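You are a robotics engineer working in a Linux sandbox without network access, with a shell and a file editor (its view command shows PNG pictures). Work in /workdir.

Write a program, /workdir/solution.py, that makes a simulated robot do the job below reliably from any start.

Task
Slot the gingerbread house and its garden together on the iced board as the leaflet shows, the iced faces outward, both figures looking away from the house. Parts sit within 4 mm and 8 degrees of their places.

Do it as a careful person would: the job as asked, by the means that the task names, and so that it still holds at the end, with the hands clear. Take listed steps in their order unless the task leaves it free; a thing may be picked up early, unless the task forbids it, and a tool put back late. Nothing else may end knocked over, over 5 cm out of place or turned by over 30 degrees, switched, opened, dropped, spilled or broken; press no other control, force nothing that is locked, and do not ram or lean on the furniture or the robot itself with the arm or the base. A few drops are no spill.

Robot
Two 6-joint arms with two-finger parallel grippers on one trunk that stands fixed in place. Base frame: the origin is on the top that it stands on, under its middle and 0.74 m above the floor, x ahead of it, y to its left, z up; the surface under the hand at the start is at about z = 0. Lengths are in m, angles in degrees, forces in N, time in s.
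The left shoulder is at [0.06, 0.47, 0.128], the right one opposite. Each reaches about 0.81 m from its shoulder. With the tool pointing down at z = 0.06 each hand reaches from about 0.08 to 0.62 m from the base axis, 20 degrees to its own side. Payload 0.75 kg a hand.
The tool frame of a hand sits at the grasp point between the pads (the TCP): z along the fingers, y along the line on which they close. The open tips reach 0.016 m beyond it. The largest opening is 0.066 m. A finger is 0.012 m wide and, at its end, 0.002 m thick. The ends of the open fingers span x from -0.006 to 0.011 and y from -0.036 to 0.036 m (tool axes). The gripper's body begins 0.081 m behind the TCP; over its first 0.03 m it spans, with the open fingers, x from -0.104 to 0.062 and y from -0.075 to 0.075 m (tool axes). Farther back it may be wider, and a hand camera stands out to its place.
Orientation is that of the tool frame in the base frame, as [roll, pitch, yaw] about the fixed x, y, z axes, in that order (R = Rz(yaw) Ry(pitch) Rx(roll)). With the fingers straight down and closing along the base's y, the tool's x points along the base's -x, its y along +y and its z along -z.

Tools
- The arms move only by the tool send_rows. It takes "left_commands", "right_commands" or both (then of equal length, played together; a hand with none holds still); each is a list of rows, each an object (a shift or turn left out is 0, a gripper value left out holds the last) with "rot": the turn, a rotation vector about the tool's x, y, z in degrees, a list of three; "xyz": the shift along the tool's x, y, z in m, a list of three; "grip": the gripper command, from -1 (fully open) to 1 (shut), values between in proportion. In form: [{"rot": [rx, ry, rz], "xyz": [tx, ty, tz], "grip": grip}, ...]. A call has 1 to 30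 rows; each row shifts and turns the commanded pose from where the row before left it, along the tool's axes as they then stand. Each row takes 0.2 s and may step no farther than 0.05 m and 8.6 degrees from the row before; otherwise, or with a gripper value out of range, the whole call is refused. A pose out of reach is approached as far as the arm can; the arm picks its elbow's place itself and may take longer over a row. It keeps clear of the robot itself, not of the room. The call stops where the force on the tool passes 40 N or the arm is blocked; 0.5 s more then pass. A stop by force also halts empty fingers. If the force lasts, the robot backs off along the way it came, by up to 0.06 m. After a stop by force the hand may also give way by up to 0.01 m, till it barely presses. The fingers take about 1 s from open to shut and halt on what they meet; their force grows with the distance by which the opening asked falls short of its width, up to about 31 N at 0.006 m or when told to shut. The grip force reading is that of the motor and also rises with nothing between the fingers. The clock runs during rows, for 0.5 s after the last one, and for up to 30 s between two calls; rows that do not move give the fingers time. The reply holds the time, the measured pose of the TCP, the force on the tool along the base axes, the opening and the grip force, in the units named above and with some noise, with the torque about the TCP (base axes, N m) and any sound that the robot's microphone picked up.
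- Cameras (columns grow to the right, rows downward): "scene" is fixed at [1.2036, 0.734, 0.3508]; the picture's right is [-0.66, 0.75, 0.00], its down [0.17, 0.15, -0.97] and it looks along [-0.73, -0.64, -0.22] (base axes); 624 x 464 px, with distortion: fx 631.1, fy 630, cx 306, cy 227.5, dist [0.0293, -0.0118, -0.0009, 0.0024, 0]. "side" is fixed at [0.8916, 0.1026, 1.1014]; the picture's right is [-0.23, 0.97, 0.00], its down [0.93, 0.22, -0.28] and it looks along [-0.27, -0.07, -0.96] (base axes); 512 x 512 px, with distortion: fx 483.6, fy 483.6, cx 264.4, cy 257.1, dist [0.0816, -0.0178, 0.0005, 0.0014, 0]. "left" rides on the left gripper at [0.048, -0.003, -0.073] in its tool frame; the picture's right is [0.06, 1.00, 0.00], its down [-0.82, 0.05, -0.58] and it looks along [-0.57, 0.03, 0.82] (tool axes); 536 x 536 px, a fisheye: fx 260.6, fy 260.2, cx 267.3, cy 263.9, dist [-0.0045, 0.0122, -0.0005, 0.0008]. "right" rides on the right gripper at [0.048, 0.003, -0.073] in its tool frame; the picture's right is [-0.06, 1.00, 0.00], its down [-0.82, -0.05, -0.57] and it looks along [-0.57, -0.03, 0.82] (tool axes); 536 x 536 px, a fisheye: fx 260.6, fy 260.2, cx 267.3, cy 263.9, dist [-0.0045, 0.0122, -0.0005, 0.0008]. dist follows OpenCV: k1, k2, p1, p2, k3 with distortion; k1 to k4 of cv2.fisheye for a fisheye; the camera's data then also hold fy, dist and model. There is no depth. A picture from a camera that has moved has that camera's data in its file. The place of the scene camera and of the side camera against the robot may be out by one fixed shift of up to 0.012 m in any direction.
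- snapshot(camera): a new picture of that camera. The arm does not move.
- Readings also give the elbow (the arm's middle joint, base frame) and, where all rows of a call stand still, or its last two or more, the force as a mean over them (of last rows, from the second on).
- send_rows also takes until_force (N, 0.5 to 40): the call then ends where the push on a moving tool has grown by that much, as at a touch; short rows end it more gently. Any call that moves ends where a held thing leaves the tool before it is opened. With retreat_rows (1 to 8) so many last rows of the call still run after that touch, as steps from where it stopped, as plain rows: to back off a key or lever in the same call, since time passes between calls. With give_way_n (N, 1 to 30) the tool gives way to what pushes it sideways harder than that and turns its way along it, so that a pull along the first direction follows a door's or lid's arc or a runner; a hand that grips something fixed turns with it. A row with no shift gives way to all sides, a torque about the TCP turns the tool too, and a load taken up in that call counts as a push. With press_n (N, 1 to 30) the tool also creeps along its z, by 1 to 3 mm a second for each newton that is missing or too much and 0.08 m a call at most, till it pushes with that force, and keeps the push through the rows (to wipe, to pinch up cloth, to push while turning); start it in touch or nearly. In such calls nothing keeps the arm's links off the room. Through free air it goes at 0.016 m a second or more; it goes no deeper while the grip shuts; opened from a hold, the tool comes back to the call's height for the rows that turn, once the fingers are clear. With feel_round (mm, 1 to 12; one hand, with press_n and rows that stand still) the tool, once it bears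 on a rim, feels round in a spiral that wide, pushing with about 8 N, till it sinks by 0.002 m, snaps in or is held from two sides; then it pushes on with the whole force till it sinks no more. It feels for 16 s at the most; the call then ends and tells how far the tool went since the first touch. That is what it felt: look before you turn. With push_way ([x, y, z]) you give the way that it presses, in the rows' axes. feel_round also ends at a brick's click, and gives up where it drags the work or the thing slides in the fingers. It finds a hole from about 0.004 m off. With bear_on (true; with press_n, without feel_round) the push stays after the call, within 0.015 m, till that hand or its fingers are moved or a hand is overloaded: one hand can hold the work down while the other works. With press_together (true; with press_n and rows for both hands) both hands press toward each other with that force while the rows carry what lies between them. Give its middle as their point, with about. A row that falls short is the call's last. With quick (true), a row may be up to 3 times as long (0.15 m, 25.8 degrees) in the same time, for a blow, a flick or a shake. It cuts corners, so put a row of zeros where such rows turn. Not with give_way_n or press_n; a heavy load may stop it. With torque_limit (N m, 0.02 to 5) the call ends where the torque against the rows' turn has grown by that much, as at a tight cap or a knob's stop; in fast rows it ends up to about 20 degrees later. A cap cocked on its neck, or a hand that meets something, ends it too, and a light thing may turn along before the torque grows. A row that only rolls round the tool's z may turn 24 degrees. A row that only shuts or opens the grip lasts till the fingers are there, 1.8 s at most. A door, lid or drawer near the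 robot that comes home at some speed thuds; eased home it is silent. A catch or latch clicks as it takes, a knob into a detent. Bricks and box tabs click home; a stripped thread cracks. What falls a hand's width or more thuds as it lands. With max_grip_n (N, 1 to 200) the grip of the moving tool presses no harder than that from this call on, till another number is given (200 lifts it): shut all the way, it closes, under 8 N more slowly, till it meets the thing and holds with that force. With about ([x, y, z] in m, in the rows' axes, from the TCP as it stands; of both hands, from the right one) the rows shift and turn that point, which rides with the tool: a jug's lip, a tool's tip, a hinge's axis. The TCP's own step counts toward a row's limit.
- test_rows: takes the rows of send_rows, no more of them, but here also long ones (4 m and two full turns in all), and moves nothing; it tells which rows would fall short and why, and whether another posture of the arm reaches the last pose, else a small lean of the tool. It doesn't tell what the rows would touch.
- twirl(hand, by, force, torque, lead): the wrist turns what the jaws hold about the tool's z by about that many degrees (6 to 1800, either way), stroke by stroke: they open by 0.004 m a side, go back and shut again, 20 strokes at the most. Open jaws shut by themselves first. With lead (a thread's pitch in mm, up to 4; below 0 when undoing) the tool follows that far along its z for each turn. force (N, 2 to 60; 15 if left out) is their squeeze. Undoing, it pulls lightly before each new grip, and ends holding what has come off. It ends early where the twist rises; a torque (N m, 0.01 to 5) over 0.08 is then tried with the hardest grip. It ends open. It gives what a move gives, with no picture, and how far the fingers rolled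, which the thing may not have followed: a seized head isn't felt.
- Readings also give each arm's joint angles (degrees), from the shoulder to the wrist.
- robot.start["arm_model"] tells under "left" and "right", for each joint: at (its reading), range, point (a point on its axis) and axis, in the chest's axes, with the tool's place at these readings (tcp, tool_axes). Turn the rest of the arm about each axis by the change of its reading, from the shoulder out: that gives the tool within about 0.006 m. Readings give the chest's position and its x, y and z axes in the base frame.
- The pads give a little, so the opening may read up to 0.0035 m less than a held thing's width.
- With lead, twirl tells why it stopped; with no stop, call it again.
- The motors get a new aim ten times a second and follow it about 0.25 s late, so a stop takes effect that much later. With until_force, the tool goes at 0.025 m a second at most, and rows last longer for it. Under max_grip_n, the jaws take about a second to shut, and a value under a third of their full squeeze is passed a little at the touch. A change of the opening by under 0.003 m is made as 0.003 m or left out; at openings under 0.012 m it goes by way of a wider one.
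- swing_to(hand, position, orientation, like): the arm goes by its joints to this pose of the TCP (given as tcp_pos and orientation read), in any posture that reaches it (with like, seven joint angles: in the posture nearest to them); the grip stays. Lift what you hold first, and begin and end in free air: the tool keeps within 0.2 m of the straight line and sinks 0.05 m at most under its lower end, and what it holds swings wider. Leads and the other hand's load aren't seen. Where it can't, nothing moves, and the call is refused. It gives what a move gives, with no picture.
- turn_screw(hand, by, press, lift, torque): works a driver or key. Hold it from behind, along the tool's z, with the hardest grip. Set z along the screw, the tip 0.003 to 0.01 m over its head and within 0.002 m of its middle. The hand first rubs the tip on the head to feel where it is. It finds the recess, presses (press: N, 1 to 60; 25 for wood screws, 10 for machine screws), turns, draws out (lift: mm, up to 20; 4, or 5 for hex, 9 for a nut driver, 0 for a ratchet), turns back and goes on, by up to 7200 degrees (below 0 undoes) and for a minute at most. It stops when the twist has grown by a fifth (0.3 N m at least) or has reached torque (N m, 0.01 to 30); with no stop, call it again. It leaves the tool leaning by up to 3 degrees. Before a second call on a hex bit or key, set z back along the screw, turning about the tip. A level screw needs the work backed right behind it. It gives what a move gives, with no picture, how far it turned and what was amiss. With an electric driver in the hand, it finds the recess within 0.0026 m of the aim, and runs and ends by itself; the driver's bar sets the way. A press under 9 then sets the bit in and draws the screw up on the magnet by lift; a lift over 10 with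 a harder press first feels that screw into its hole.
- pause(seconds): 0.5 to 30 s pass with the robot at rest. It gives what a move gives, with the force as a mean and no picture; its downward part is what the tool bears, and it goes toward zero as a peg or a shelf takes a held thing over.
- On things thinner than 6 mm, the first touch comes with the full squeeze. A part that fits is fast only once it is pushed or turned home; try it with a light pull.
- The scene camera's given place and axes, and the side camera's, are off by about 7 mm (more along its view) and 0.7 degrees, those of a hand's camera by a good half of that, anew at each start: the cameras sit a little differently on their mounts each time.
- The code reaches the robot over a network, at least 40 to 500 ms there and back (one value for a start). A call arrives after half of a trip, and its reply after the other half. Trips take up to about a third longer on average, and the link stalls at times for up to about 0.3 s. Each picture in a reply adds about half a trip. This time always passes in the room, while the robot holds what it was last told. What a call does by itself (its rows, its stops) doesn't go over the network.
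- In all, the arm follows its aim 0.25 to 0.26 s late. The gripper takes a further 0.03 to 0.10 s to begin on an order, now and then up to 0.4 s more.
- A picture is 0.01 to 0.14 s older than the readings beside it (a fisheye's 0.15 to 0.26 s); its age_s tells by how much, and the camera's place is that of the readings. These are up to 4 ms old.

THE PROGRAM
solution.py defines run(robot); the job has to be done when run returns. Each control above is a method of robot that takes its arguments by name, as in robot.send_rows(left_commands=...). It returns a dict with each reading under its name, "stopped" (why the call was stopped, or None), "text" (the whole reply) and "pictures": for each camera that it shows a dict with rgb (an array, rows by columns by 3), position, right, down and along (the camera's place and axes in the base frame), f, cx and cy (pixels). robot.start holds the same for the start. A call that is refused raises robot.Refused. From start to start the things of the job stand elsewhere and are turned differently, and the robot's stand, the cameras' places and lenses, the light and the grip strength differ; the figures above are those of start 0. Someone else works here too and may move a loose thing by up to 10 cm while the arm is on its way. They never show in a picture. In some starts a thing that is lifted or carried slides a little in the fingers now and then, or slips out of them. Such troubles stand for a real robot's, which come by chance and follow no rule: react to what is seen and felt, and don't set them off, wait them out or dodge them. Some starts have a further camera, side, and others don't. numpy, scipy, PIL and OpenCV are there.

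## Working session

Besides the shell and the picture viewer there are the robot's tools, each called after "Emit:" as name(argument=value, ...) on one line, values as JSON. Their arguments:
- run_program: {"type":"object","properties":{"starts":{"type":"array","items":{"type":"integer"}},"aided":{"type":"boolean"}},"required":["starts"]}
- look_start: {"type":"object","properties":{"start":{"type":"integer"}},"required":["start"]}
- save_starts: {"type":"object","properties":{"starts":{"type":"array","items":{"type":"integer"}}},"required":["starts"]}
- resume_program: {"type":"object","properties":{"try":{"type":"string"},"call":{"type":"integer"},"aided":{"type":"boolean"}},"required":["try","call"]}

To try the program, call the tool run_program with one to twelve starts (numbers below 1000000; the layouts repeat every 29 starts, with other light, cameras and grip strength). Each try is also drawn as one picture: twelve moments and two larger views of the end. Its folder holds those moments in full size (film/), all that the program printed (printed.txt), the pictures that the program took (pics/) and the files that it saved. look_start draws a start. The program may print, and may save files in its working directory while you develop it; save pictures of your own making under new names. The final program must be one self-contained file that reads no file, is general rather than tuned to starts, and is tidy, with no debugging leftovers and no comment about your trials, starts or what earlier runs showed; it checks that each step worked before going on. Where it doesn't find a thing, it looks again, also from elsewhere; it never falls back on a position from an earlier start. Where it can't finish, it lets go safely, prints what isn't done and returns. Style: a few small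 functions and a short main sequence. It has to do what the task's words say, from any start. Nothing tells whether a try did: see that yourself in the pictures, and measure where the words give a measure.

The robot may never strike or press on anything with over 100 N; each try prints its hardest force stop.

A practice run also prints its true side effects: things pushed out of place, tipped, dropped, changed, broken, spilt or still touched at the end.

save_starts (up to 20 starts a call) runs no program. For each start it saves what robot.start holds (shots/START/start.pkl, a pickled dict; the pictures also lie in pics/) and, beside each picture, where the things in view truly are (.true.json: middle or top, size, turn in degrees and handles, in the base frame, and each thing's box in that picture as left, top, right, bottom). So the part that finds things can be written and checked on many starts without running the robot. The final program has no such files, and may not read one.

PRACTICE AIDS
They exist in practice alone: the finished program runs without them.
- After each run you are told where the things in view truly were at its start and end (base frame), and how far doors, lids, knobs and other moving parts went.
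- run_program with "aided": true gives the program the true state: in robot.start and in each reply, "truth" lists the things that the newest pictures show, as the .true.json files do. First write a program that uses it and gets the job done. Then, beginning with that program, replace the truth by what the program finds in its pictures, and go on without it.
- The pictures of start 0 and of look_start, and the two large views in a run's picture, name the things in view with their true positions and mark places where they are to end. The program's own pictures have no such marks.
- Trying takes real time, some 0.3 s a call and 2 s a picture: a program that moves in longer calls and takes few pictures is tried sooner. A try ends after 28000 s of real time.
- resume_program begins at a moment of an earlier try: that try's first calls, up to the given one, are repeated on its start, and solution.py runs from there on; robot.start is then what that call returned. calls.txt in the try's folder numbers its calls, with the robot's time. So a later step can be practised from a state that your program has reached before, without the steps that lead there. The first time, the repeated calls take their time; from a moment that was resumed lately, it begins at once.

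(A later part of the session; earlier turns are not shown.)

```bash
cd /workdir; cat src/p5_plan.py
```

```text
# ---------------------------------------------------------------- planning

def strain(q):
    """Grows as joint angles near their limits or the elbow straightens; infinite beyond the limits."""
    margins = np.minimum((q - LOW) / (np.array([5, 6, 26, 20, 15, 15]) * DEG), (HIGH - q) / (12 * DEG))
    return np.where(within_limits(q), np.sum(np.clip(1 - margins, 0, 1) ** 2, -1), np.inf)


def crowding(gaps):
    return np.where(gaps > 1.2 * MM, 1.5 * np.clip(1 - gaps / (7 * MM), 0, 1) ** 2, np.inf)


def between(a, b, step):
    return np.linspace(a, b, int(np.abs(b - a).max() / step) + 2)


# Planes that bound the arms' space: the table top, which may be grazed, and the room's furniture all round.
BOUNDS = np.array([(0, 0, -1, 0.003), (0, 0, 1, 0.7), (-1, 0, 0, 0.14), (1, 0, 0, 0.86), (-0.25, 1, 0, 0.57), (-0.25, -1, 0, 0.57)])
OUTERMOST = [0, 1, 10, 11, 38, 39, 42, 43, 56, 57, 60, 61, 86, 91, 92, 97, 98, 99]


class Room:
    """Finds ways and viewpoints that keep an arm, with what it carries, clear of everything else."""

    def __init__(self, sight):
        self.sight, self.things = sight, sight.things

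    def balls(self, arm, q, opening):
        centres, radii = arm.spheres(q, opening)
        for load in self.things:
            if load.parent is arm:
                tool, rows = chain(arm.shoulder, q)[0] @ load.local, load.spheres()
                centres = np.concatenate([centres, rows[:, :3] @ np.swapaxes(tool[..., :3, :3], -1, -2)
                                          + tool[..., None, :3, 3]], -2)
                radii = np.r_[radii, rows[:, 3]]
        return centres, radii

    def space(self, centres, radii, ignore=(), table=True):
        """The distance of each ball from the things, true up to 6 cm, and from the bounds of the space over the table."""
        radii = np.broadcast_to(radii, centres.shape[:-1])
        gaps = (BOUNDS[:, 3] - centres @ BOUNDS[:, :3].T).min(-1) - radii if table else np.full(radii.shape, 0.06)
        for thing in self.things:
            if thing not in ignore and not isinstance(thing.parent, ArmModel):
                pose, (middle, radius) = thing.pose(), thing.bounds()
                near = np.sum((centres - apply(pose, middle)) ** 2, -1) < (radii + radius + np.clip(gaps, 0, 0.06)) ** 2
                if near.any():
                    gaps[near] = np.minimum(gaps[near], thing.distance(pose, centres[near]) - radii[near])
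        return gaps

    def apart(self, centres, radii, arm, postures):
        """The distance of sets of balls from an arm in any of its postures, less a margin."""
        theirs, sizes = self.balls(arm, postures, arm.opening)
        ours, few = (radii > 5 * MM) | (np.arange(len(radii)) % 5 == 0), (sizes > 5 * MM) | (np.arange(len(sizes)) % 5 == 0)
        gaps = cdist(centres[:, ours].reshape(-1, 3), theirs[:, few].reshape(-1, 3)) - np.tile(sizes[few], len(postures))
        return (gaps.min(1).reshape(len(centres), -1) - radii[ours]).min(1) - 15 * MM

    def clearance(self, arm, q):
        """For each posture, the distances from the things and from the other arm."""
        centres, radii = self.balls(arm, q, arm.opening)
        return np.c_[self.space(centres, radii).min(1), self.apart(centres, radii, arm.partner, arm.partner.state()[0][None])]

    def raised(self, arm, q, scattered=0):
        """A posture, the same with the hand higher and nearer to the shoulder, and some scattered around it."""
        tool = chain(arm.shoulder, q)[0]
        inward = unit((arm.shoulder - tool[:3, 3]) * (1, 1, 0))
        moves = [EZ * up + inward * back for up in (0.03, 0.07, 0.13) for back in (0, 0.03, 0.08)]
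        moves += [-tool[:3, 2] * back for back in (0.03, 0.06, 0.1)]
        postures = joint_angles(arm.shoulder, np.array([shift(move) @ tool for move in moves]))
        postures = np.vstack([postures, q + RNG.normal((0, -0.15, 0, 0, 0, 0), (0.12, 0.12, 0.2, 0.25, 0.25, 0.25), (scattered, 6))])
        return [q, *postures[within_limits(postures)]]

    def route(self, arm, start, goal):
        """Postures from start to goal with as wide a berth as can be had; only near its ends may a way be tight."""
        ends = np.array([start, goal])
        tight, places = self.clearance(arm, ends), chain(arm.shoulder, ends)[0][:, :3, 3]
        if tight[1, 1] < min(5 * MM, tight[0, 1]) or tight[:, 0].min() < -4 * MM:
            raise Barred(f"the {arm.name} arm's way is barred")
        legs = {}

        def is_free(a, b, berth):
            key = a.tobytes() + b.tobytes()
            if key not in legs:
                q = between(a, b, 1.2 * DEG)
                legs[key] = self.clearance(arm, q), np.linalg.norm(chain(arm.shoulder, q)[0][:, None, :3, 3] - places, axis=-1)
            gaps, away = legs[key]
            return (gaps >= np.minimum((tight - 1.5 * MM + 12 * berth * away[..., None]).min(1), berth)).all()

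        middles = [[]] + [[q] for q in self.raised(arm, (start + goal) / 2)[1::3] + [arm.rest]]
        for berth, scattered in ((30 * MM, 0), (18 * MM, 0), (12 * MM, 40), (6 * MM, 80), (3 * MM, 120)):
            if is_free(start, goal, berth):
                return [start, goal]
            firsts = [q for q in self.raised(arm, start, scattered) if is_free(start, q, berth)]
            lasts = [q for q in self.raised(arm, goal, scattered) if is_free(q, goal, berth)]
            routes = [[start, first, *middle, last, goal] for first in firsts for last in lasts for middle in middles]
            routes.sort(key=lambda route: np.linalg.norm(np.diff(route, axis=0) * (1, 1.3, 1, 0.4, 0.5, 0.3), axis=1).sum())
            for route in routes[:300] + [route for route in routes[300:] if route[2] is arm.rest][:50]:
                if all(is_free(a, b, berth) for a, b in zip(route[1:], route[2:-1])):
                    return route
        raise Barred(f"no free way for the {arm.name} arm")

    def rough_costs(self, arm, tools, opening, ignore):
        """A quick lower bound of site_costs, from the joints and a few balls of the hand."""
        costs = 3 * strain(joint_angles(arm.shoulder, tools)).max(-1)
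        k = np.isfinite(costs)
        hand = (HAND_SPHERES[:, :3] + np.outer(JAW_SIDES * opening / 2, EY))[OUTERMOST]
        centres = hand @ np.swapaxes(tools[k][:, 0, :3, :3], -1, -2) + tools[k][:, :1, :3, 3]
        costs[k] += crowding(self.space(centres, HAND_SPHERES[OUTERMOST, 3], ignore).min(1))
        return costs

    def site_costs(self, arm, tools, opening, ignore):
        """How hard it is to put the hand at all poses of a set, for sets of shape (sets, poses, 4, 4)."""
        q = joint_angles(arm.shoulder, tools)
        centres, radii = arm.spheres(np.nan_to_num(q), opening)
        gaps = self.space(centres, radii, ignore) - np.where(radii > 16 * MM, 4 * MM, 0)
        return 3 * strain(q).max(1) + crowding(gaps.min((1, 2)))

    def viewpoint(self, arm, points, facing, poses, others, near, avoid=()):
        """The posture from which an arm's camera best sees some points, clear of the other arm's postures."""
        focus, count, other = points.mean(0), 5000, arm.partner
        azimuth, elevation = RNG.uniform(0, 2 * np.pi, count), RNG.uniform(15, 80, count) * DEG
        toward = -np.c_[np.cos(azimuth) * np.cos(elevation), np.sin(azimuth) * np.cos(elevation), np.sin(elevation)]
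        distance = RNG.uniform(0.14, 0.3, count)
        across = unit(np.cross(toward, RNG.normal(size=(count, 3))))
        cameras = np.tile(np.eye(4), (count, 1, 1))
        cameras[:, :3] = np.stack([across, np.cross(toward, across), toward, focus - toward * distance[:, None]], -1)
        q = joint_angles(arm.shoulder, cameras @ at(roll=-20) @ inverse(arm.mount))
        merit = (0.25 + np.abs(toward @ facing)) / distance ** 0.7 / (1 + strain(q))
        merit /= 1 + 0.4 * np.nan_to_num(np.abs(q - near)).max(1)
        for earlier in avoid:
            merit *= np.clip(np.linalg.norm(cameras[:, :3, 3] - earlier, axis=1) / 0.12, 0.1, 1)
        order, best = np.argsort(-merit)[:np.count_nonzero(merit)], (0, None)
        for k in np.array_split(order, len(order) // 80 + 1) if len(order) else ():
            if merit[k[0]] < best[0]:
                break
            centres, radii = self.balls(arm, q[k], arm.opening)
            free = (self.apart(centres, radii, other, others) > 15 * MM) & (self.space(centres, radii).min(1) > 22 * MM)
            for i in k[free]:
                if merit[i] > best[0]:
                    eye = cameras[i, :3, 3]
                    balls = [arm.spheres(q[i], arm.opening), other.spheres(others[0], other.opening)]
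                    ranges = self.sight.cast(eye, unit(points - eye), poses, balls)[0]
                    shown = np.mean(ranges > np.linalg.norm(points - eye, axis=1) - 8 * MM)
                    best = max(best, (merit[i] * shown ** 2, q[i]), key=lambda entry: entry[0])
        if best[1] is None:
            raise Barred(f"no viewpoint for the {arm.name} arm")
        return best[1]


# ---------------------------------------------------------------- grasps

PAD = np.array([(x, 0, 16 - depth) for depth in range(1, 30, 2) for x in range(-14, 20, 2)
                if -2 - 0.384 * depth < x < 8.5 + 0.33 * depth]) * MM


class Grasps:
    """Poses of the tool in a thing's frame that all close on one width, each with what speaks against it."""

    def __init__(self, poses, costs, width):
        self.poses, self.costs, self.width = np.array(poses), np.array(costs), width

    def clear_of(self, part):
        """Those in which the fingers meet the part only where they are meant to."""
        hand = HAND_SPHERES[:, :3] + np.outer(JAW_SIDES * (self.width / 2 + 1.5 * MM), EY)
        centres = hand @ np.swapaxes(self.poses[:, :3, :3], 1, 2) + self.poses[:, None, :3, 3]
        k = (part.distance(np.eye(4), centres) - HAND_SPHERES[:, 3]).min(1) > 1 * MM
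        return Grasps(self.poses[k], self.costs[k], self.width)


def face_grasps(slab, leverage):
    """Grips on the two faces of a slab, from above and from either side."""
    spots = np.stack(np.meshgrid(*[np.arange(c - e - 9 * MM, c + e + 9 * MM, 3 * MM) if axis != 1 else [0]
                                   for axis, (c, e) in enumerate(zip(slab.centre, slab.extent))]), -1).reshape(-1, 3)
    poses, costs = [], []
    for lean in np.arange(-75, 76, 7.5) * DEG:
        for side in (-1, 1):
            tool = aimed(np.zeros(3), np.array([np.sin(lean), 0, -np.cos(lean)]), side * EY)
            pads = spots[:, None] + apply(tool, PAD)
            inside = slab.lookup(slab.colours, pads[..., ::2]) > 0
            area = 4 * inside.sum(1)
            middle = np.sum(pads[..., 0] * inside, 1) / np.maximum(inside.sum(1), 1)
            too_deep = slab.lookup(slab.colours, (spots + apply(tool, np.array([3, 0, -17]) * MM))[:, ::2]) > 0
            for k in np.flatnonzero((area >= 100) & (inside[:, :10].mean(1) > 0.6) & ~too_deep):
                poses.append(slab.frame @ shift(spots[k]) @ tool)
                hidden = area[k] * MM ** 2 / (np.count_nonzero(slab.colours) * slab.cell ** 2)
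                costs.append(3 * max(0, 1 - area[k] / 380) ** 2 + 3 * max(0, hidden - 0.25) + leverage * abs(middle[k])
                             + 0.5 * lean ** 2)
    return Grasps(poses, costs, 2 * slab.half)


def pinches(frames, width, depths, cost, leans=np.arange(-82.5, 83, 7.5)):
    """Grips on two opposite points that lie along a frame's y, at any angle about that line."""
    choices = [(frame, lean, side, depth) for frame in frames for lean in leans for side in (0, 180) for depth in depths]
    poses = [frame @ at(pitch=lean) @ at(yaw=side, roll=180) @ at(x=-3, z=depth - 16) for frame, lean, side, depth in choices]
    return Grasps(poses, [cost + 0.4 * np.arccos(-pose[2, 2]) ** 2 + 0.1 * (max(depths) - depth)
                          for pose, (*_, depth) in zip(poses, choices)], width * MM)


# Height and width of a pinch on a part's rim, how deep the fingers go, and what speaks against it.
RIMS = {"door": (26, 24, (7, 12), 3), "snowman": (13, 30, (6, 8), 4), "man": (29.5, 36, (8, 13), 3),
        "lower tree": (41.3, 30, (8,), 3), "upper tree": (41.3, 30, (8,), 3)}


@functools.cache
def grasps_of(part):
    kind = part.kind
    if kind == "chimney":
        return [face_grasps(Slab([box(-half, half, 12, 33)], BISCUIT, width, frame=at(yaw=yaw)), 40)
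                for half, width, yaw in ((15, 24, 0), (12, 30, 90))]
    if kind == "lollipop":
        return [pinches([at(roll=roll) for roll in (0, 20, 35, 47, 57)], 20, (3, 6, 11), 0, range(-140, 141, 10)).clear_of(part),
                pinches([at(z=-down, pitch=-90) for down in (24, 32)], 4, (3,), 1.2, range(-60, 31, 10)).clear_of(part)]
    faces = [face_grasps(part.shape[0], 12 if kind == "roof" else 35)]
    return faces + [pinches([at(z=RIMS[kind][0], yaw=90)], *RIMS[kind][1:]).clear_of(part)] if kind in RIMS else faces


class Joint:
    """How a kind of part goes home.

    It comes along the last of its axes, or from above if it has none, and edges meet at the levels (mm over
    its place). Its foot lies below its origin, has a half thickness and a half length, and is tipped to find
    the opening. Turns about its z axis that change nothing are listed.
    """

    def __init__(self, levels, tip=0., foot=(0, 0, 0), axes=np.eye(3), turns=(0,)):
        self.levels, self.tip, self.own_axes, self.turns = np.array(levels) * MM, tip, axes, turns
        self.foot, self.half, self.top = -EZ * foot[0] * MM, foot[1] * MM, self.levels.max(initial=0)
        self.ends = self.foot + np.outer((-1, 1), EX) * foot[2] * MM

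    def axes(self, place):
        return place[:3, :3] if self.own_axes is None else self.own_axes

    def pose(self, place, height, tip=0., aside=(0, 0)):
        """The part's pose at a height over its place, tipped about its foot's lower edge and moved aside (mm)."""
        edge = self.foot - EY * np.sign(tip) * self.half
        return place @ shift(np.r_[np.multiply(aside, MM), height] @ self.axes(place)) @ turn(EX * tip * DEG, edge)

    def offset(self, place, pose, tip):
        """The height of a pose over the place, and how far it lies aside (mm)."""
        edge = self.foot - EY * np.sign(tip) * self.half
        move = self.axes(place) @ (apply(inverse(place) @ pose, edge) - edge)
        return move[2], move[:2] / MM


TAB, EITHER_WAY = dict(levels=[10], tip=11, foot=(10, 3, 8)), (0, 180)
JOINTS = {"wall": Joint([10], 11, (10, 3, 20)), "snowman": Joint(**TAB), "man": Joint(**TAB),
          "door": Joint(**TAB, turns=EITHER_WAY), "fence": Joint(**TAB, turns=EITHER_WAY),
          "door gable": Joint([56, 28], foot=(0, 0, 42)), "window gable": Joint([56, 28], foot=(0, 0, 42)),
          "lower tree": Joint(**TAB, turns=EITHER_WAY), "upper tree": Joint([54, 27], turns=EITHER_WAY),
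          "roof": Joint([11], foot=(0, 0, 42), axes=np.array([EX, EZ, -EY])), "chimney": Joint([7], turns=EITHER_WAY),
          "lollipop": Joint([12], 11, (50, 2, 0), turns=range(0, 360, 20))}
RACK_JOINTS = JOINTS | {kind: Joint([12], 11, (depth, 3, 25))
                        for kind, depth in (("door gable", 0), ("window gable", 0), ("upper tree", 0), ("roof", 42))}
LAYING = Joint([], axes=None, turns=range(0, 360, 20))
BACK, HOVER = shift(-EZ * 0.035), 6 * MM


class Plan:
    """A way to take a part and set it down on a base.

    It holds the grasp and its width, the part's turn at the start, its pose on the base and how it is tipped.
    """

    def __init__(self, cost, arm=None, part=None, joint=None, base=None, grasp=None, width=0., roll=None, local=None, tip=0.):
        self.cost, self.arm, self.part, self.joint, self.base = cost, arm, part, joint, base
        self.grasp, self.width, self.roll, self.local, self.tip = grasp, width, roll, local, tip

    def place(self):
        return self.base.pose() @ self.local if self.base else self.local

    def hand(self, *state):
        """The tool's pose that holds the part in a state of its joint."""
        return self.joint.pose(self.place(), *state) @ inverse(self.part.local)

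    def offset(self, tip=0.):
        return self.joint.offset(self.place(), self.part.pose(), tip)

    def axis(self):
        return self.place()[:3, :3] @ self.joint.axes(self.place())[2]

    def highest(self):
        """How far the higher end of the part's foot lies over its place."""
        return ((apply(self.part.pose(), self.joint.ends) - apply(self.place(), self.joint.ends)) @ self.axis()).max()


def plan_move(room, arm, part, joint, base, places):
    """The cheapest plan that takes a part to one of the places on the base."""
    pose, best, held = part.pose(), Plan(np.inf), part.parent is arm
    rolls = [at(yaw=roll) for roll in (range(0, 360, 10) if part.kind == "lollipop" and not held else (0,))]
    ends = [(place @ at(yaw=yaw), tip) for place in places for yaw in joint.turns for tip in {joint.tip, -joint.tip}]
    for grasps in [Grasps([inverse(part.local)], [0], arm.opening)] if held else grasps_of(part):
        g, opening = grasps.poses, grasps.width + 7 * MM
        taking = np.array([[tool, tool @ BACK, shift(EZ * 0.02) @ tool] for tool in (pose @ roll @ g for roll in rolls)]).swapaxes(1, 2)
        costs = np.zeros((1, 1, 1)) if held else room.rough_costs(arm, taking, opening, (part,))[:, None] + grasps.costs
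        useful = np.isfinite(costs).any((0, 1))
        if not useful.any():
            continue
        g, taking, extra = g[useful], taking[:, useful], grasps.costs[useful]
        setting = np.array([[place @ g, place @ g @ BACK, joint.pose(place, joint.top / 2, tip) @ g,
                             joint.pose(place, joint.top + HOVER, tip) @ g]
                            for place, tip in ((base.pose() @ local if base else local, tip) for local, tip in ends)]).swapaxes(1, 2)
        costs = costs[..., useful] + room.rough_costs(arm, setting, opening, (part,))
        costs += RNG.uniform(0, 0.15, costs.shape)
        order = np.argsort(costs, None)[:min(3000, np.isfinite(costs).sum())]
        for batch in range(0, len(order), 100):
            i, j, k = np.unravel_index(order[batch:batch + 100], costs.shape)
            if costs[i[0], j[0], k[0]] > best.cost - 0.1:
                break
            exact = room.site_costs(arm, setting[j, k], opening, (part,)) + extra[k]
            if not held:
                exact += room.site_costs(arm, taking[i, k], opening, (part,))
            n = exact.argmin()
            if exact[n] < best.cost:
                best = Plan(exact[n], arm, part, joint, base, g[k[n]], grasps.width, rolls[i[n]], *ends[j[n]])
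    return best


# ---------------------------------------------------------------- shifting the board or a rack

# A state holds x, y and the yaw times this length.
SWING = 0.14


def bridge(x, slot, edge, lean, cost):
    """A slot, the grips with one finger in it and the other outside an edge, and how far they may lean."""
    side = slot + 3.4 * np.sign(edge)
    return at(x, slot), pinches([at(x, (side + edge) / 2, -4)], abs(edge - side), (2,), cost), lean * DEG


BRIDGES = {"board": [bridge(side * x, *rest) for x, *rest in ((95, -90, -110, 46, 1.5), (108, 60, 110, 23, 0)) for side in (-1, 1)],
           "rack": [bridge(0, 100, 140, 23, 0)]}


def flat_pose(thing, state):
    return shift((state[0], state[1], 2 * thing.shape[0].half)) @ turn(EZ * state[2] / SWING)


def flat_state(pose):
    return np.array([pose[0, 3], pose[1, 3], heading(pose) * SWING])


def board_room(room, yaws):
    """Spots on the table, and how far the board stays from other things there as it turns through the yaws."""
    points = np.vstack([apply(thing.pose() @ slab.frame, slab.edges[::5, 0]) for thing in room.things
                        for slab in thing.shape if thing.parent is None and thing.kind != "board"])
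    points = points[(np.abs(points[:, 2] - 0.01) < 0.015) & (np.abs(points[:, 1]) < 0.36)]
    spots = np.stack(np.meshgrid(np.arange(0.4, 0.56, 0.005), np.arange(-0.14, 0.14, 0.005)), -1).reshape(-1, 2)
    gaps = np.full(len(spots), np.inf)
    for yaw in yaws:
        beyond = np.abs((points[:, :2] - spots[:, None]) @ turn(EZ * yaw)[:2, :2]) - (0.128, 0.098)
        gaps = np.minimum(gaps, (np.linalg.norm(np.maximum(beyond, 0), axis=-1) + np.minimum(beyond.max(-1), 0)).min(1) - 12 * MM)
    return spots, gaps


def free_state(room, x, y, yaw):
    """The state of the board with this yaw that lies nearest to a wished spot and leaves some room."""
    spots, gaps = board_room(room, [yaw * DEG])
    return np.r_[spots[np.argmax(np.minimum(gaps, 12 * MM) - 0.1 * np.linalg.norm(spots - (x * MM, y * MM), axis=1))], yaw * DEG * SWING]


def board_path(room, start, goal):
    """States that take the board to a goal by way of the spot where it has most room to turn."""
    goal = np.r_[goal[:2], start[2] + wrap((goal[2] - start[2]) / SWING) * SWING]
    spots, gaps = board_room(room, between(start[2], goal[2], 0.02) / SWING)
    detours = np.linalg.norm(spots - start[:2], axis=1) + np.linalg.norm(spots - goal[:2], axis=1)
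    pivot = spots[np.argmax(np.minimum(gaps, 20 * MM) - 0.08 * detours)]
    corners = [start, np.r_[pivot, start[2]], np.r_[pivot, goal[2]], goal]
    return np.vstack([start] + [between(a, b, 0.015)[1:] for a, b in zip(corners, corners[1:]) if np.abs(b - a).max() > 4 * MM])


def plan_stroke(room, arms, thing, path):
    """The arm, grasp and width that take a thing farthest along a path, and the number of states they reach."""
    family, poses, best = room.sight.family(thing), np.array([flat_pose(thing, state) for state in path]), (0, None)
    for slot, grasps, lean in BRIDGES[thing.kind]:
        if all(part.distance(part.local, slot[None, :3, 3])[0] > 8 * MM for part in family[1:]):
            for arm in arms:
                for g, cost in zip(grasps.poses, grasps.costs):
                    tools = np.stack([poses @ g, poses @ g @ BACK], 1)
                    if -g[2, 2] < np.cos(lean) or not within_limits(joint_angles(arm.shoulder, tools[0])).all():
                        continue
                    costs = np.maximum.accumulate(np.r_[room.site_costs(arm, tools[:1], grasps.width + 4 * MM, (thing,)),
                                                        room.site_costs(arm, tools[1:], grasps.width + 4 * MM, family)])
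                    merits = np.arange(len(path)) + 3 * (np.arange(len(path)) == len(path) - 1) - 2 * (costs + cost) + 9
                    reached = merits[1:].argmax() + 1
                    best = max(best, (merits[reached], (arm, g, grasps.width, reached + 1)), key=lambda entry: entry[0])
    if best[1] is None:
        raise Barred(f"no grip on the {thing.kind}")
    return best[1]
```

```bash
cd /workdir; cat src/p6_arm.py src/p7_job.py
```

```text
# ---------------------------------------------------------------- moving

EMPTY = 1 * MM


class Arm(ArmModel):
    """Drives an arm whose soft joints stick until the command leads them by some play; poses are true ones."""

    STIFFNESS = np.array([43, 265, 227, 10.4, 37, 10.4])

    def __init__(self, robot, belief, name):
        super().__init__(belief, name)
        self.robot, self.command = robot, None
        self.take_readings(robot.start)

    def take_readings(self, reply):
        tool = shift(reply[self.name + "_tcp_pos"])
        tool[:3, :3] = Rotation.from_euler("xyz", reply[self.name + "_orientation"], degrees=True).as_matrix()
        q = joint_angles(self.shoulder, tool)
        if np.isnan(q).any():
            q = np.delete(reply[self.name + "_joint angles"], 2) * DEG * np.where((1, 0, 0, 1, 0, 1), -self.side, 1)
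        self.read(q, reply[self.name + "_width"])

    def hear(self, reply):
        self.take_readings(reply)
        self.partner.take_readings(reply)
        if reply["stopped"]:
            self.command = self.q
            raise Trouble(f"the {self.name} arm stopped: {reply['stopped']}")

    def posture(self, pose):
        q = joint_angles(self.shoulder, pose @ inverse(from_twist(self.slack)))
        if not ((q > LOW - 7 * DEG) & (q < HIGH + 7 * DEG)).all():
            raise Trouble(f"a pose is out of the {self.name} arm's reach")
        return q

    def reading(self, posture):
        return posture - self.bend(posture - self.bend(posture))

    def aim(self, q, lean):
        """The command under which the joints read q while they slide in the direction of the lean."""
        load = -gravity_torques(*chain(self.shoulder, q))
        play = np.array([0.12, 0.1, 0.1, 0.05, 0.18, 0.15]) + np.array([0, 0.13, 0.06, 0, 0, 0]) * np.abs(load)
        return q + (play * lean + np.array([0, 0.165, 0.085, 0, 0, 0]) * load) * DEG

    def anchor(self):
        """Sets the command outright, in free air, to the one under which the arm stays where it is."""
        command = self.aim(self.q, 0)
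        tool = chain(self.shoulder, command)[0]
        try:
            self.hear(self.robot.swing_to(
                hand=self.name, position=tool[:3, 3].tolist(),
                orientation=Rotation.from_matrix(tool[:3, :3]).as_euler("xyz", degrees=True).tolist()))
        except self.robot.Refused:
            pass
        self.command = command

    def send(self, commands, grip=None, **options):
        poses = chain(self.shoulder, np.vstack([self.command, *commands]))[0]
        twists = [to_twist(inverse(a) @ b) for a, b in zip(poses, poses[1:])]
        rows = [{"xyz": twist[:3].tolist(), "rot": (twist[3:] / DEG).tolist()} for twist in twists]
        if grip is not None:
            rows[0]["grip"] = float(grip)
        for first in range(0, len(rows), 30):
            try:
                reply = self.robot.send_rows(**{self.name + "_commands": rows[first:first + 30]}, **options)
            except self.robot.Refused as refusal:
                self.anchor()
                raise Trouble(f"the {self.name} arm's move was refused: {refusal}") from refusal
            self.hear(reply)
            if "out of reach" in reply["text"]:
                self.anchor()
                raise Trouble(f"the {self.name} arm fell short")
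        self.command = commands[-1]

    def rows_to(self, start, end, pace):
        poses = chain(self.shoulder, np.linspace(start, end, 9))[0]
        distance, angle = 8 * np.max([gap(a, b) for a, b in zip(poses, poses[1:])], 0)
        return list(np.linspace(start, end, int(max(distance / pace, angle / min(8 * DEG, 5 * pace))) + 2)[1:])

    def drive(self, goals, pace, rests=0):
        """Takes the joints through readings; before a joint turns round, its play is taken up."""
        commands, q = [self.command], self.q
        for goal in goals:
            lean = np.clip((goal - q) / (0.08 * DEG), -1, 1)
            if np.abs(self.aim(q, lean) - commands[-1]).max() > 0.3 * DEG:
                commands += self.rows_to(commands[-1], self.aim(q, lean), 0.04)
            commands += self.rows_to(commands[-1], self.aim(goal, lean), pace)
            q = goal
        self.send(commands[1:] + commands[-1:] * rests)

    def travel(self, route):
        self.drive([self.reading(q) for before, q in zip(route, route[1:]) if np.any(q != before)] or [self.q], 0.03, 3)
        self.anchor()

    def glide(self, *poses, pace=6 * MM):
        """Moves the hand along straight lines through poses."""
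        poses = [self.pose(), *poses]
        self.drive([self.reading(self.posture(blend(a, b, share))) for a, b in zip(poses, poses[1:])
                    for share in np.linspace(0, 1, int(np.dot(gap(a, b), (60, 10))) + 2)[1:]], pace)

    def levers(self, spot):
        """How a spot of the tool moves and turns with each joint."""
        _, _, axes, points = self.state()
        return np.vstack([np.cross(axes, apply(self.pose(), spot) - points).T, axes.T])

    def error(self, target, spot):
        return np.r_[apply(target, spot) - apply(self.pose(), spot), to_twist(target @ inverse(self.pose()))[3:]]

    def step(self, target, spot, force=np.zeros(3), rests=2):
        """A short move that brings a spot of the tool to where it is at a target pose, and pushes there."""
        weights = 1 / sigmas(0.3, 0.3, 0.8, 0.5, 0.5, 0.3)
        levers = self.levers(spot)
        scaled = levers * weights[:, None]
        change = np.linalg.solve(scaled.T @ scaled + np.eye(6) * 1000, scaled.T @ (self.error(target, spot) * weights))
        self.drive([self.q + change + force @ levers[:3] / self.STIFFNESS], 3 * MM, rests)

    def settle(self, target, spot=np.zeros(3), tolerance=0.8 * MM):
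        """Works the hand toward a pose until the spot is within the tolerance, or as near as it gets."""
        for _ in range(4):
            if np.linalg.norm(self.error(target, spot) * (1, 1, 0.3, 0.02, 0.02, 0.04)) < tolerance:
                break
            self.step(target, spot)

    def relax(self):
        self.drive([self.q], 5 * MM)

    def set_opening(self, width):
        if abs(width - self.opening) > 3 * MM:
            self.send([self.command], np.clip(1 - width / 0.033, -1, 1))

    def squeeze(self, force):
        self.send([self.command], 1, max_grip_n=force)

    def wait(self):
        self.hear(self.robot.pause(seconds=0.5))

    def snapshot(self):
        self.wait()
        return Picture(self, self.robot.snapshot(camera=self.name)["pictures"][self.name])


# ---------------------------------------------------------------- looking about

FOUND, SEATED = sigmas(8, 8, 0.4, 0.05, 0.05, 3), sigmas(0.4, 0.4, 0.15, 0.4, 0.15, 0.8)
FLAT_DOUBT, FREE_DOUBT = sigmas(1, 1, 0, 0, 0, 0.4), sigmas(1, 1, 1, 1.5, 1.5, 1.5)
ALL_ROUND = np.arange(0, 360, 6) * DEG
LOLLIPOP_POSTURES = [at(z=10, pitch=81), at(z=10, pitch=108), at(z=10, pitch=128), at(z=29, pitch=81), at(z=58)]
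LOLLIPOP_DOUBT = sigmas(2, 2, 2, 5, 7, 0.1)

# Poses of the left hand from which it surveys its half of the table; the right hand mirrors them.
SURVEY = [(420, 330, 270, 0, 0, 0), (450, 250, 270, -80, 0, 0), (450, 130, 240, -70, 20, -70), (500, 200, 250, -135, 10, -80),
          (550, 330, 220, -160, 10, 0), (420, 480, 220, -50, 25, -60), (450, 280, 220, 40, 20, 30)]


def survey_pose(side, x, y, z, looking, tilt, toward):
    axis = apply(at(yaw=side * toward, pitch=-tilt), -EZ)
    return aimed(np.array([x, side * y, z]) * MM, axis, np.cross(at(yaw=side * looking)[:3, 0], axis))


def fallen_postures(part):
    """How a part may lie about its middle: on the table, on the board or a rack, or across their edge."""
    if part.kind == "lollipop":
        return LOLLIPOP_POSTURES
    middle = shift(-part.bounds()[0])
    if part.kind == "chimney":
        lying = [(15, at()), (18, at(roll=180)), (12.5, at(roll=90)), (15.5, at(pitch=90))]
        return [at(z=top + height) @ side @ middle for top in (0, 19) for height, side in lying]
    slope = np.degrees(np.arcsin(20 * MM / part.shape[0].size))
    heights = [at(z=3.1), at(z=22)] + [at(z=13, **{axis: way * slope}) for axis in ("pitch", "roll") for way in (-1, 1)]
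    return [height @ at(roll=face) @ middle for height in heights for face in (-90, 90)]


def is_absent(things, arm):
    """Whether the things should have shown plainly in the arm's last picture, and did not."""
    edges = sum(thing.edges_seen for thing in things)
    return (edges >= 40 and sum(thing.edges_seen * thing.support for thing in things) < 0.3 * edges
            and gap(things[0].pose(), arm.camera())[0] < 0.26 + things[0].bounds()[1])


class Bench:
    """The robot and what it knows of the table, with the means to look and to get about."""

    def __init__(self, robot):
        self.belief, self.things = Belief(), []
        self.left, self.right = self.arms = [Arm(robot, self.belief, name) for name in ("left", "right")]
        self.left.partner, self.right.partner = self.right, self.left
        self.sight = Sight(self.belief, self.arms, self.things)
        self.room = Room(self.sight)
        self.board, self.leaflet = self.add("board"), self.add("leaflet")
        self.racks = {arm: self.add("rack") for arm in self.arms}
        for arm, rack in self.racks.items():
            self.things += [Thing(self.belief, kind, rack, local, SEATED * (3 if kind == "chimney" else 1))
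                            for kind, local in RACKS[arm.name]]
        self.lollipops = [self.add("lollipop") for _ in range(2)]
        self.bases = [self.board, *self.racks.values()]

    def add(self, kind):
        self.things.append((Lollipop if kind == "lollipop" else Thing)(self.belief, kind, None, NOWHERE, FOUND))
        return self.things[-1]

    def load(self, arm):
        return next((thing for thing in self.things if thing.parent is arm), None)

    def go(self, arm, posture):
        """Takes an arm to a posture; the other one makes way if need be."""
        try:
            route = self.room.route(arm, arm.state()[0], posture)
        except Barred:
            arm.partner.travel(self.room.route(arm.partner, arm.partner.state()[0], arm.partner.rest))
            route = self.room.route(arm, arm.state()[0], posture)
        arm.travel(route)

    def retire(self, arm):
        if np.abs(arm.state()[0] - arm.rest).max() > 5 * DEG:
            self.go(arm, arm.rest)

    def back_off(self, arm):
        """Takes a hand that is close to something the short way that frees it most."""
        if self.room.clearance(arm, arm.state()[0][None])[0, 0] < 10 * MM:
            ways = [np.linspace(arm.state()[0], q, 9)[1:] for q in self.room.raised(arm, arm.state()[0])[1:]]
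            gaps = [self.room.clearance(arm, way).min(1).clip(max=15 * MM) for way in ways]
            if ways:
                arm.travel([arm.state()[0], ways[np.argmax([2 * each.min() + each[-1] for each in gaps])][-1]])

    def head(self, thing):
        """The thing with which this one moves as one."""
        return thing.parent if isinstance(thing.parent, Thing) and not thing.apart else thing

    def lodge(self, part):
        """Ties a loose part to whatever lies under it."""
        pose = part.pose()
        under = apply(pose, part.shape[0].centre)[None] * (1, 1, 0) + EZ * 0.01
        base = next((base for base in self.bases if base.distance(base.pose(), under)[0] < 0), None)
        part.put(base, inverse(base.pose()) @ pose if base else pose, FREE_DOUBT)
        part.place, part.apart = None, True

    def look(self, arm):
        """Takes a picture and matches all that should be in it; gives the picture and the things that were seen."""
        picture, seen = arm.snapshot(), set()
        heads = [thing for thing in self.things if self.head(thing) is thing and thing.pose()[2, 3] > -1]
        for head in sorted(heads, key=lambda thing: thing.parent is not None):
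            members = [head] + [thing for thing in self.things if thing is not head and self.head(thing) is head]
            self.belief.loosen(head.block, FREE_DOUBT * 0.3 if head.apart else FLAT_DOUBT * 0.1 * (head.parent is None))
            if self.sight.match(picture, members) or self.retry(picture, members):
                seen |= {thing for thing in members if thing is head or thing.support > 0.4 and thing.edges_seen > 10}
                for thing in members:
                    thing.misses = 0 if thing in seen else thing.misses + is_absent([thing], arm)
            else:
                head.misses += is_absent(members, arm)
        return picture, seen

    def retry(self, picture, members):
        """Matches again with more doubt, where much of a thing should have been in view."""
        head, before = members[0], self.belief.covariance.copy()
        if sum(thing.edges_seen for thing in members) < 40 or head is self.leaflet:
            return False
        self.belief.loosen(head.block, FLAT_DOUBT * 7 if head in self.bases else FREE_DOUBT * 4)
        if self.sight.match(picture, members, 0.65):
            return True
        self.belief.covariance = before
        return False

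    def confirm(self, things, *arms):
        """Looks with the arms' cameras and tells whether all the things were seen; none may plainly be absent."""
        watched = [self.head(thing) for thing in things] + things
        for thing in watched:
            thing.misses = 0
        seen = set().union(*[self.look(arm)[1] for arm in arms])
        for thing in watched:
            if thing.misses and thing not in seen:
                raise Missing(thing)
        return seen >= set(things)

    def locate(self, pictures, thing, region=((0.2, 0.76), (-0.62, 0.62))):
        if thing is self.board:
            search = [at(z=18)], ((0.3, 0.7), (-0.3, 0.3)), ALL_ROUND, FOUND, 4 * MM
        elif thing is self.leaflet:
            search = [at()], ((0.15, 0.45), (-0.25, 0.25)), ALL_ROUND[10:21], sigmas(8, 8, 1, 0.5, 0.1, 3), 8 * MM, 5
        elif thing.kind == "rack":
            side = 1 if thing is self.racks[self.left] else -1
            search = [at(z=20)], ((0.33, 0.68), sorted((side * 0.12, side * 0.58))), ALL_ROUND[8:23], FOUND, 4 * MM
        elif thing.kind == "lollipop":
            search = LOLLIPOP_POSTURES, region, ALL_ROUND, LOLLIPOP_DOUBT, 2.5 * MM
        else:
            search = fallen_postures(thing), region, ALL_ROUND, FREE_DOUBT * 3, 3 * MM, 2
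        return self.sight.locate(pictures, thing, *search)

    def survey(self):
        """Finds all things; the varied views also calibrate the arms."""
        pictures = []
        for arm in self.arms:
            above = shift(np.maximum((0.33, 0, 0.27) - arm.pose()[:3, 3], 0) * (1, 0, 1)) @ arm.pose()
            arm.anchor()
            arm.glide(above, pace=0.03)
            arm.travel([arm.q, arm.rest])
        for arm in self.arms:
            for number, view in enumerate(SURVEY):
                arm.travel([arm.q, arm.posture(survey_pose(arm.side, *view))])
                pictures.append(self.look(arm)[0])
                for thing in (self.racks[arm], self.board)[:1 + (number > 0)]:
                    if thing.local is NOWHERE:
                        self.locate(pictures[-1:], thing)
            arm.travel([arm.q, arm.rest])
        self.locate(pictures, self.leaflet)
        for lollipop in self.lollipops:
            self.locate(pictures[:len(SURVEY)], lollipop)
        for thing in (*self.bases, self.leaflet):
            if thing.local is NOWHERE and not self.find(thing) and thing is not self.leaflet:
                raise Trouble(f"the {thing.kind} is nowhere to be seen")
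        return True

    def watch(self, arm, thing, pose=None, others=None, near=None, avoid=()):
        """Brings an arm's camera to where it sees a thing well, as it stands or as it will stand at a pose."""
        poses = {each: each.pose() for each in self.things}
        poses[thing] = thing.pose() if pose is None else pose
        rows = thing.spheres() if thing not in self.bases else np.c_[RNG.uniform(-0.1, 0.1, (60, 2)), np.zeros(60)]
        points = apply(poses[thing], rows[::len(rows) // 60 + 1, :3])
        others = arm.partner.state()[0][None] if others is None else np.array(others)
        facing = poses[thing][:3, 2 if thing in self.bases else 1] * (0.3 if thing.kind == "lollipop" else 1)
        for _ in range(3):
            posture = self.room.viewpoint(arm, points, facing, poses, others, arm.q if near is None else near, avoid)
            try:
                return self.go(arm, posture)
            except Barred:
                avoid = [*avoid, (chain(arm.shoulder, posture)[0] @ arm.mount)[:3, 3]]
        raise Barred(f"no way to a view of the {thing.kind}")

    def views(self, arm, thing, count):
        """Takes an arm's camera to one view of a thing after the other, as far as it gets there."""
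        eyes = []
        for _ in range(count):
            with contextlib.suppress(Barred):
                self.watch(arm, thing, avoid=eyes)
                eyes.append(arm.camera()[:3, 3])
                yield arm

    def overviews(self, arms):
        """Takes the cameras over the whole table, never twice to the same spots."""
        for arm in arms:
            for view in SURVEY:
                with contextlib.suppress(Barred):
                    self.go(arm, arm.posture(survey_pose(arm.side, *(view + RNG.uniform(-1, 1, 6) * (20, 20, 0, 15, 5, 15)))))
                    yield arm
            self.retire(arm)

    def nearest_arms(self, thing):
        return sorted(self.arms, key=lambda arm: -arm.side * thing.pose()[1, 3])

    def study(self, lollipop):
        """Settles how a lollipop lies, from close by and from several sides."""
        if lollipop.local is NOWHERE:
            raise Missing(lollipop)
        pictures = [self.look(arm)[0] for arm in self.views(self.nearest_arms(lollipop)[0], lollipop, 3)]
        region = lollipop.pose()[:2, 3:] + (-0.02, 0.02)
        if not pictures or not self.sight.locate(pictures, lollipop, LOLLIPOP_POSTURES, region, ALL_ROUND, LOLLIPOP_DOUBT, 1.2 * MM):
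            raise Missing(lollipop)

    def find_in_hand(self, part):
        """Sees how a part has turned between the fingers."""
        pad = np.array([3, 0, 5]) * MM
        for arm in self.views(part.parent.partner, part, 3):
            picture, seen = self.look(arm)
            turned = [turn(EY * angle * DEG, pad) @ part.local for angle in range(-75, 76, 15)]
            if part in seen or self.sight.choose([picture], part, part.parent, turned, FREE_DOUBT * 4):
                return True
        return False

    def find_part(self, pictures, part, region):
        """Searches for a part near where it was, in the racks' slots and lying about."""
        upright = [part.pose()] + [self.racks[arm].pose() @ local @ at(yaw=yaw) for arm in self.arms
                                   for local in RACK_SLOTS[arm.name].get(part.kind, ()) for yaw in (0, 180)]
        rows = part.spheres()
        free = [pose for pose in upright[1:] if self.room.space(apply(pose, rows[:, :3]), 0., (part, *self.bases), False).min() > 0]
        if self.sight.choose(pictures, part, None, upright[:1] + free, FREE_DOUBT * 4) or self.locate(pictures, part, region):
            self.lodge(part)
            return True
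        return False

    def find(self, thing):
        """Searches for a thing that is not where it was: a small one first from close by, then from all over."""
        if thing.parent in self.arms:
            return self.find_in_hand(thing)
        arms, pictures, large = self.nearest_arms(thing), [], thing in (*self.bases, self.leaflet)
        close = self.views(arms[0], thing, 0 if large or thing.local is NOWHERE else 2)
        for arm in itertools.chain(close, self.overviews(arms)):
            picture, seen = self.look(arm)
            pictures.append(picture)
            reach = 0.1 * len(pictures) if thing.local is not NOWHERE else 1
            region = np.clip(thing.pose()[:2, 3:] + (-reach, reach), [[0.15], [-0.65]], [[0.76], [0.65]])
            if thing in seen or len(pictures) > 1 and (self.locate(pictures[-2:], thing) if large
                                                       else self.find_part(pictures[-2:], thing, region)):
                return True
        thing.misses = 0
        return False
```

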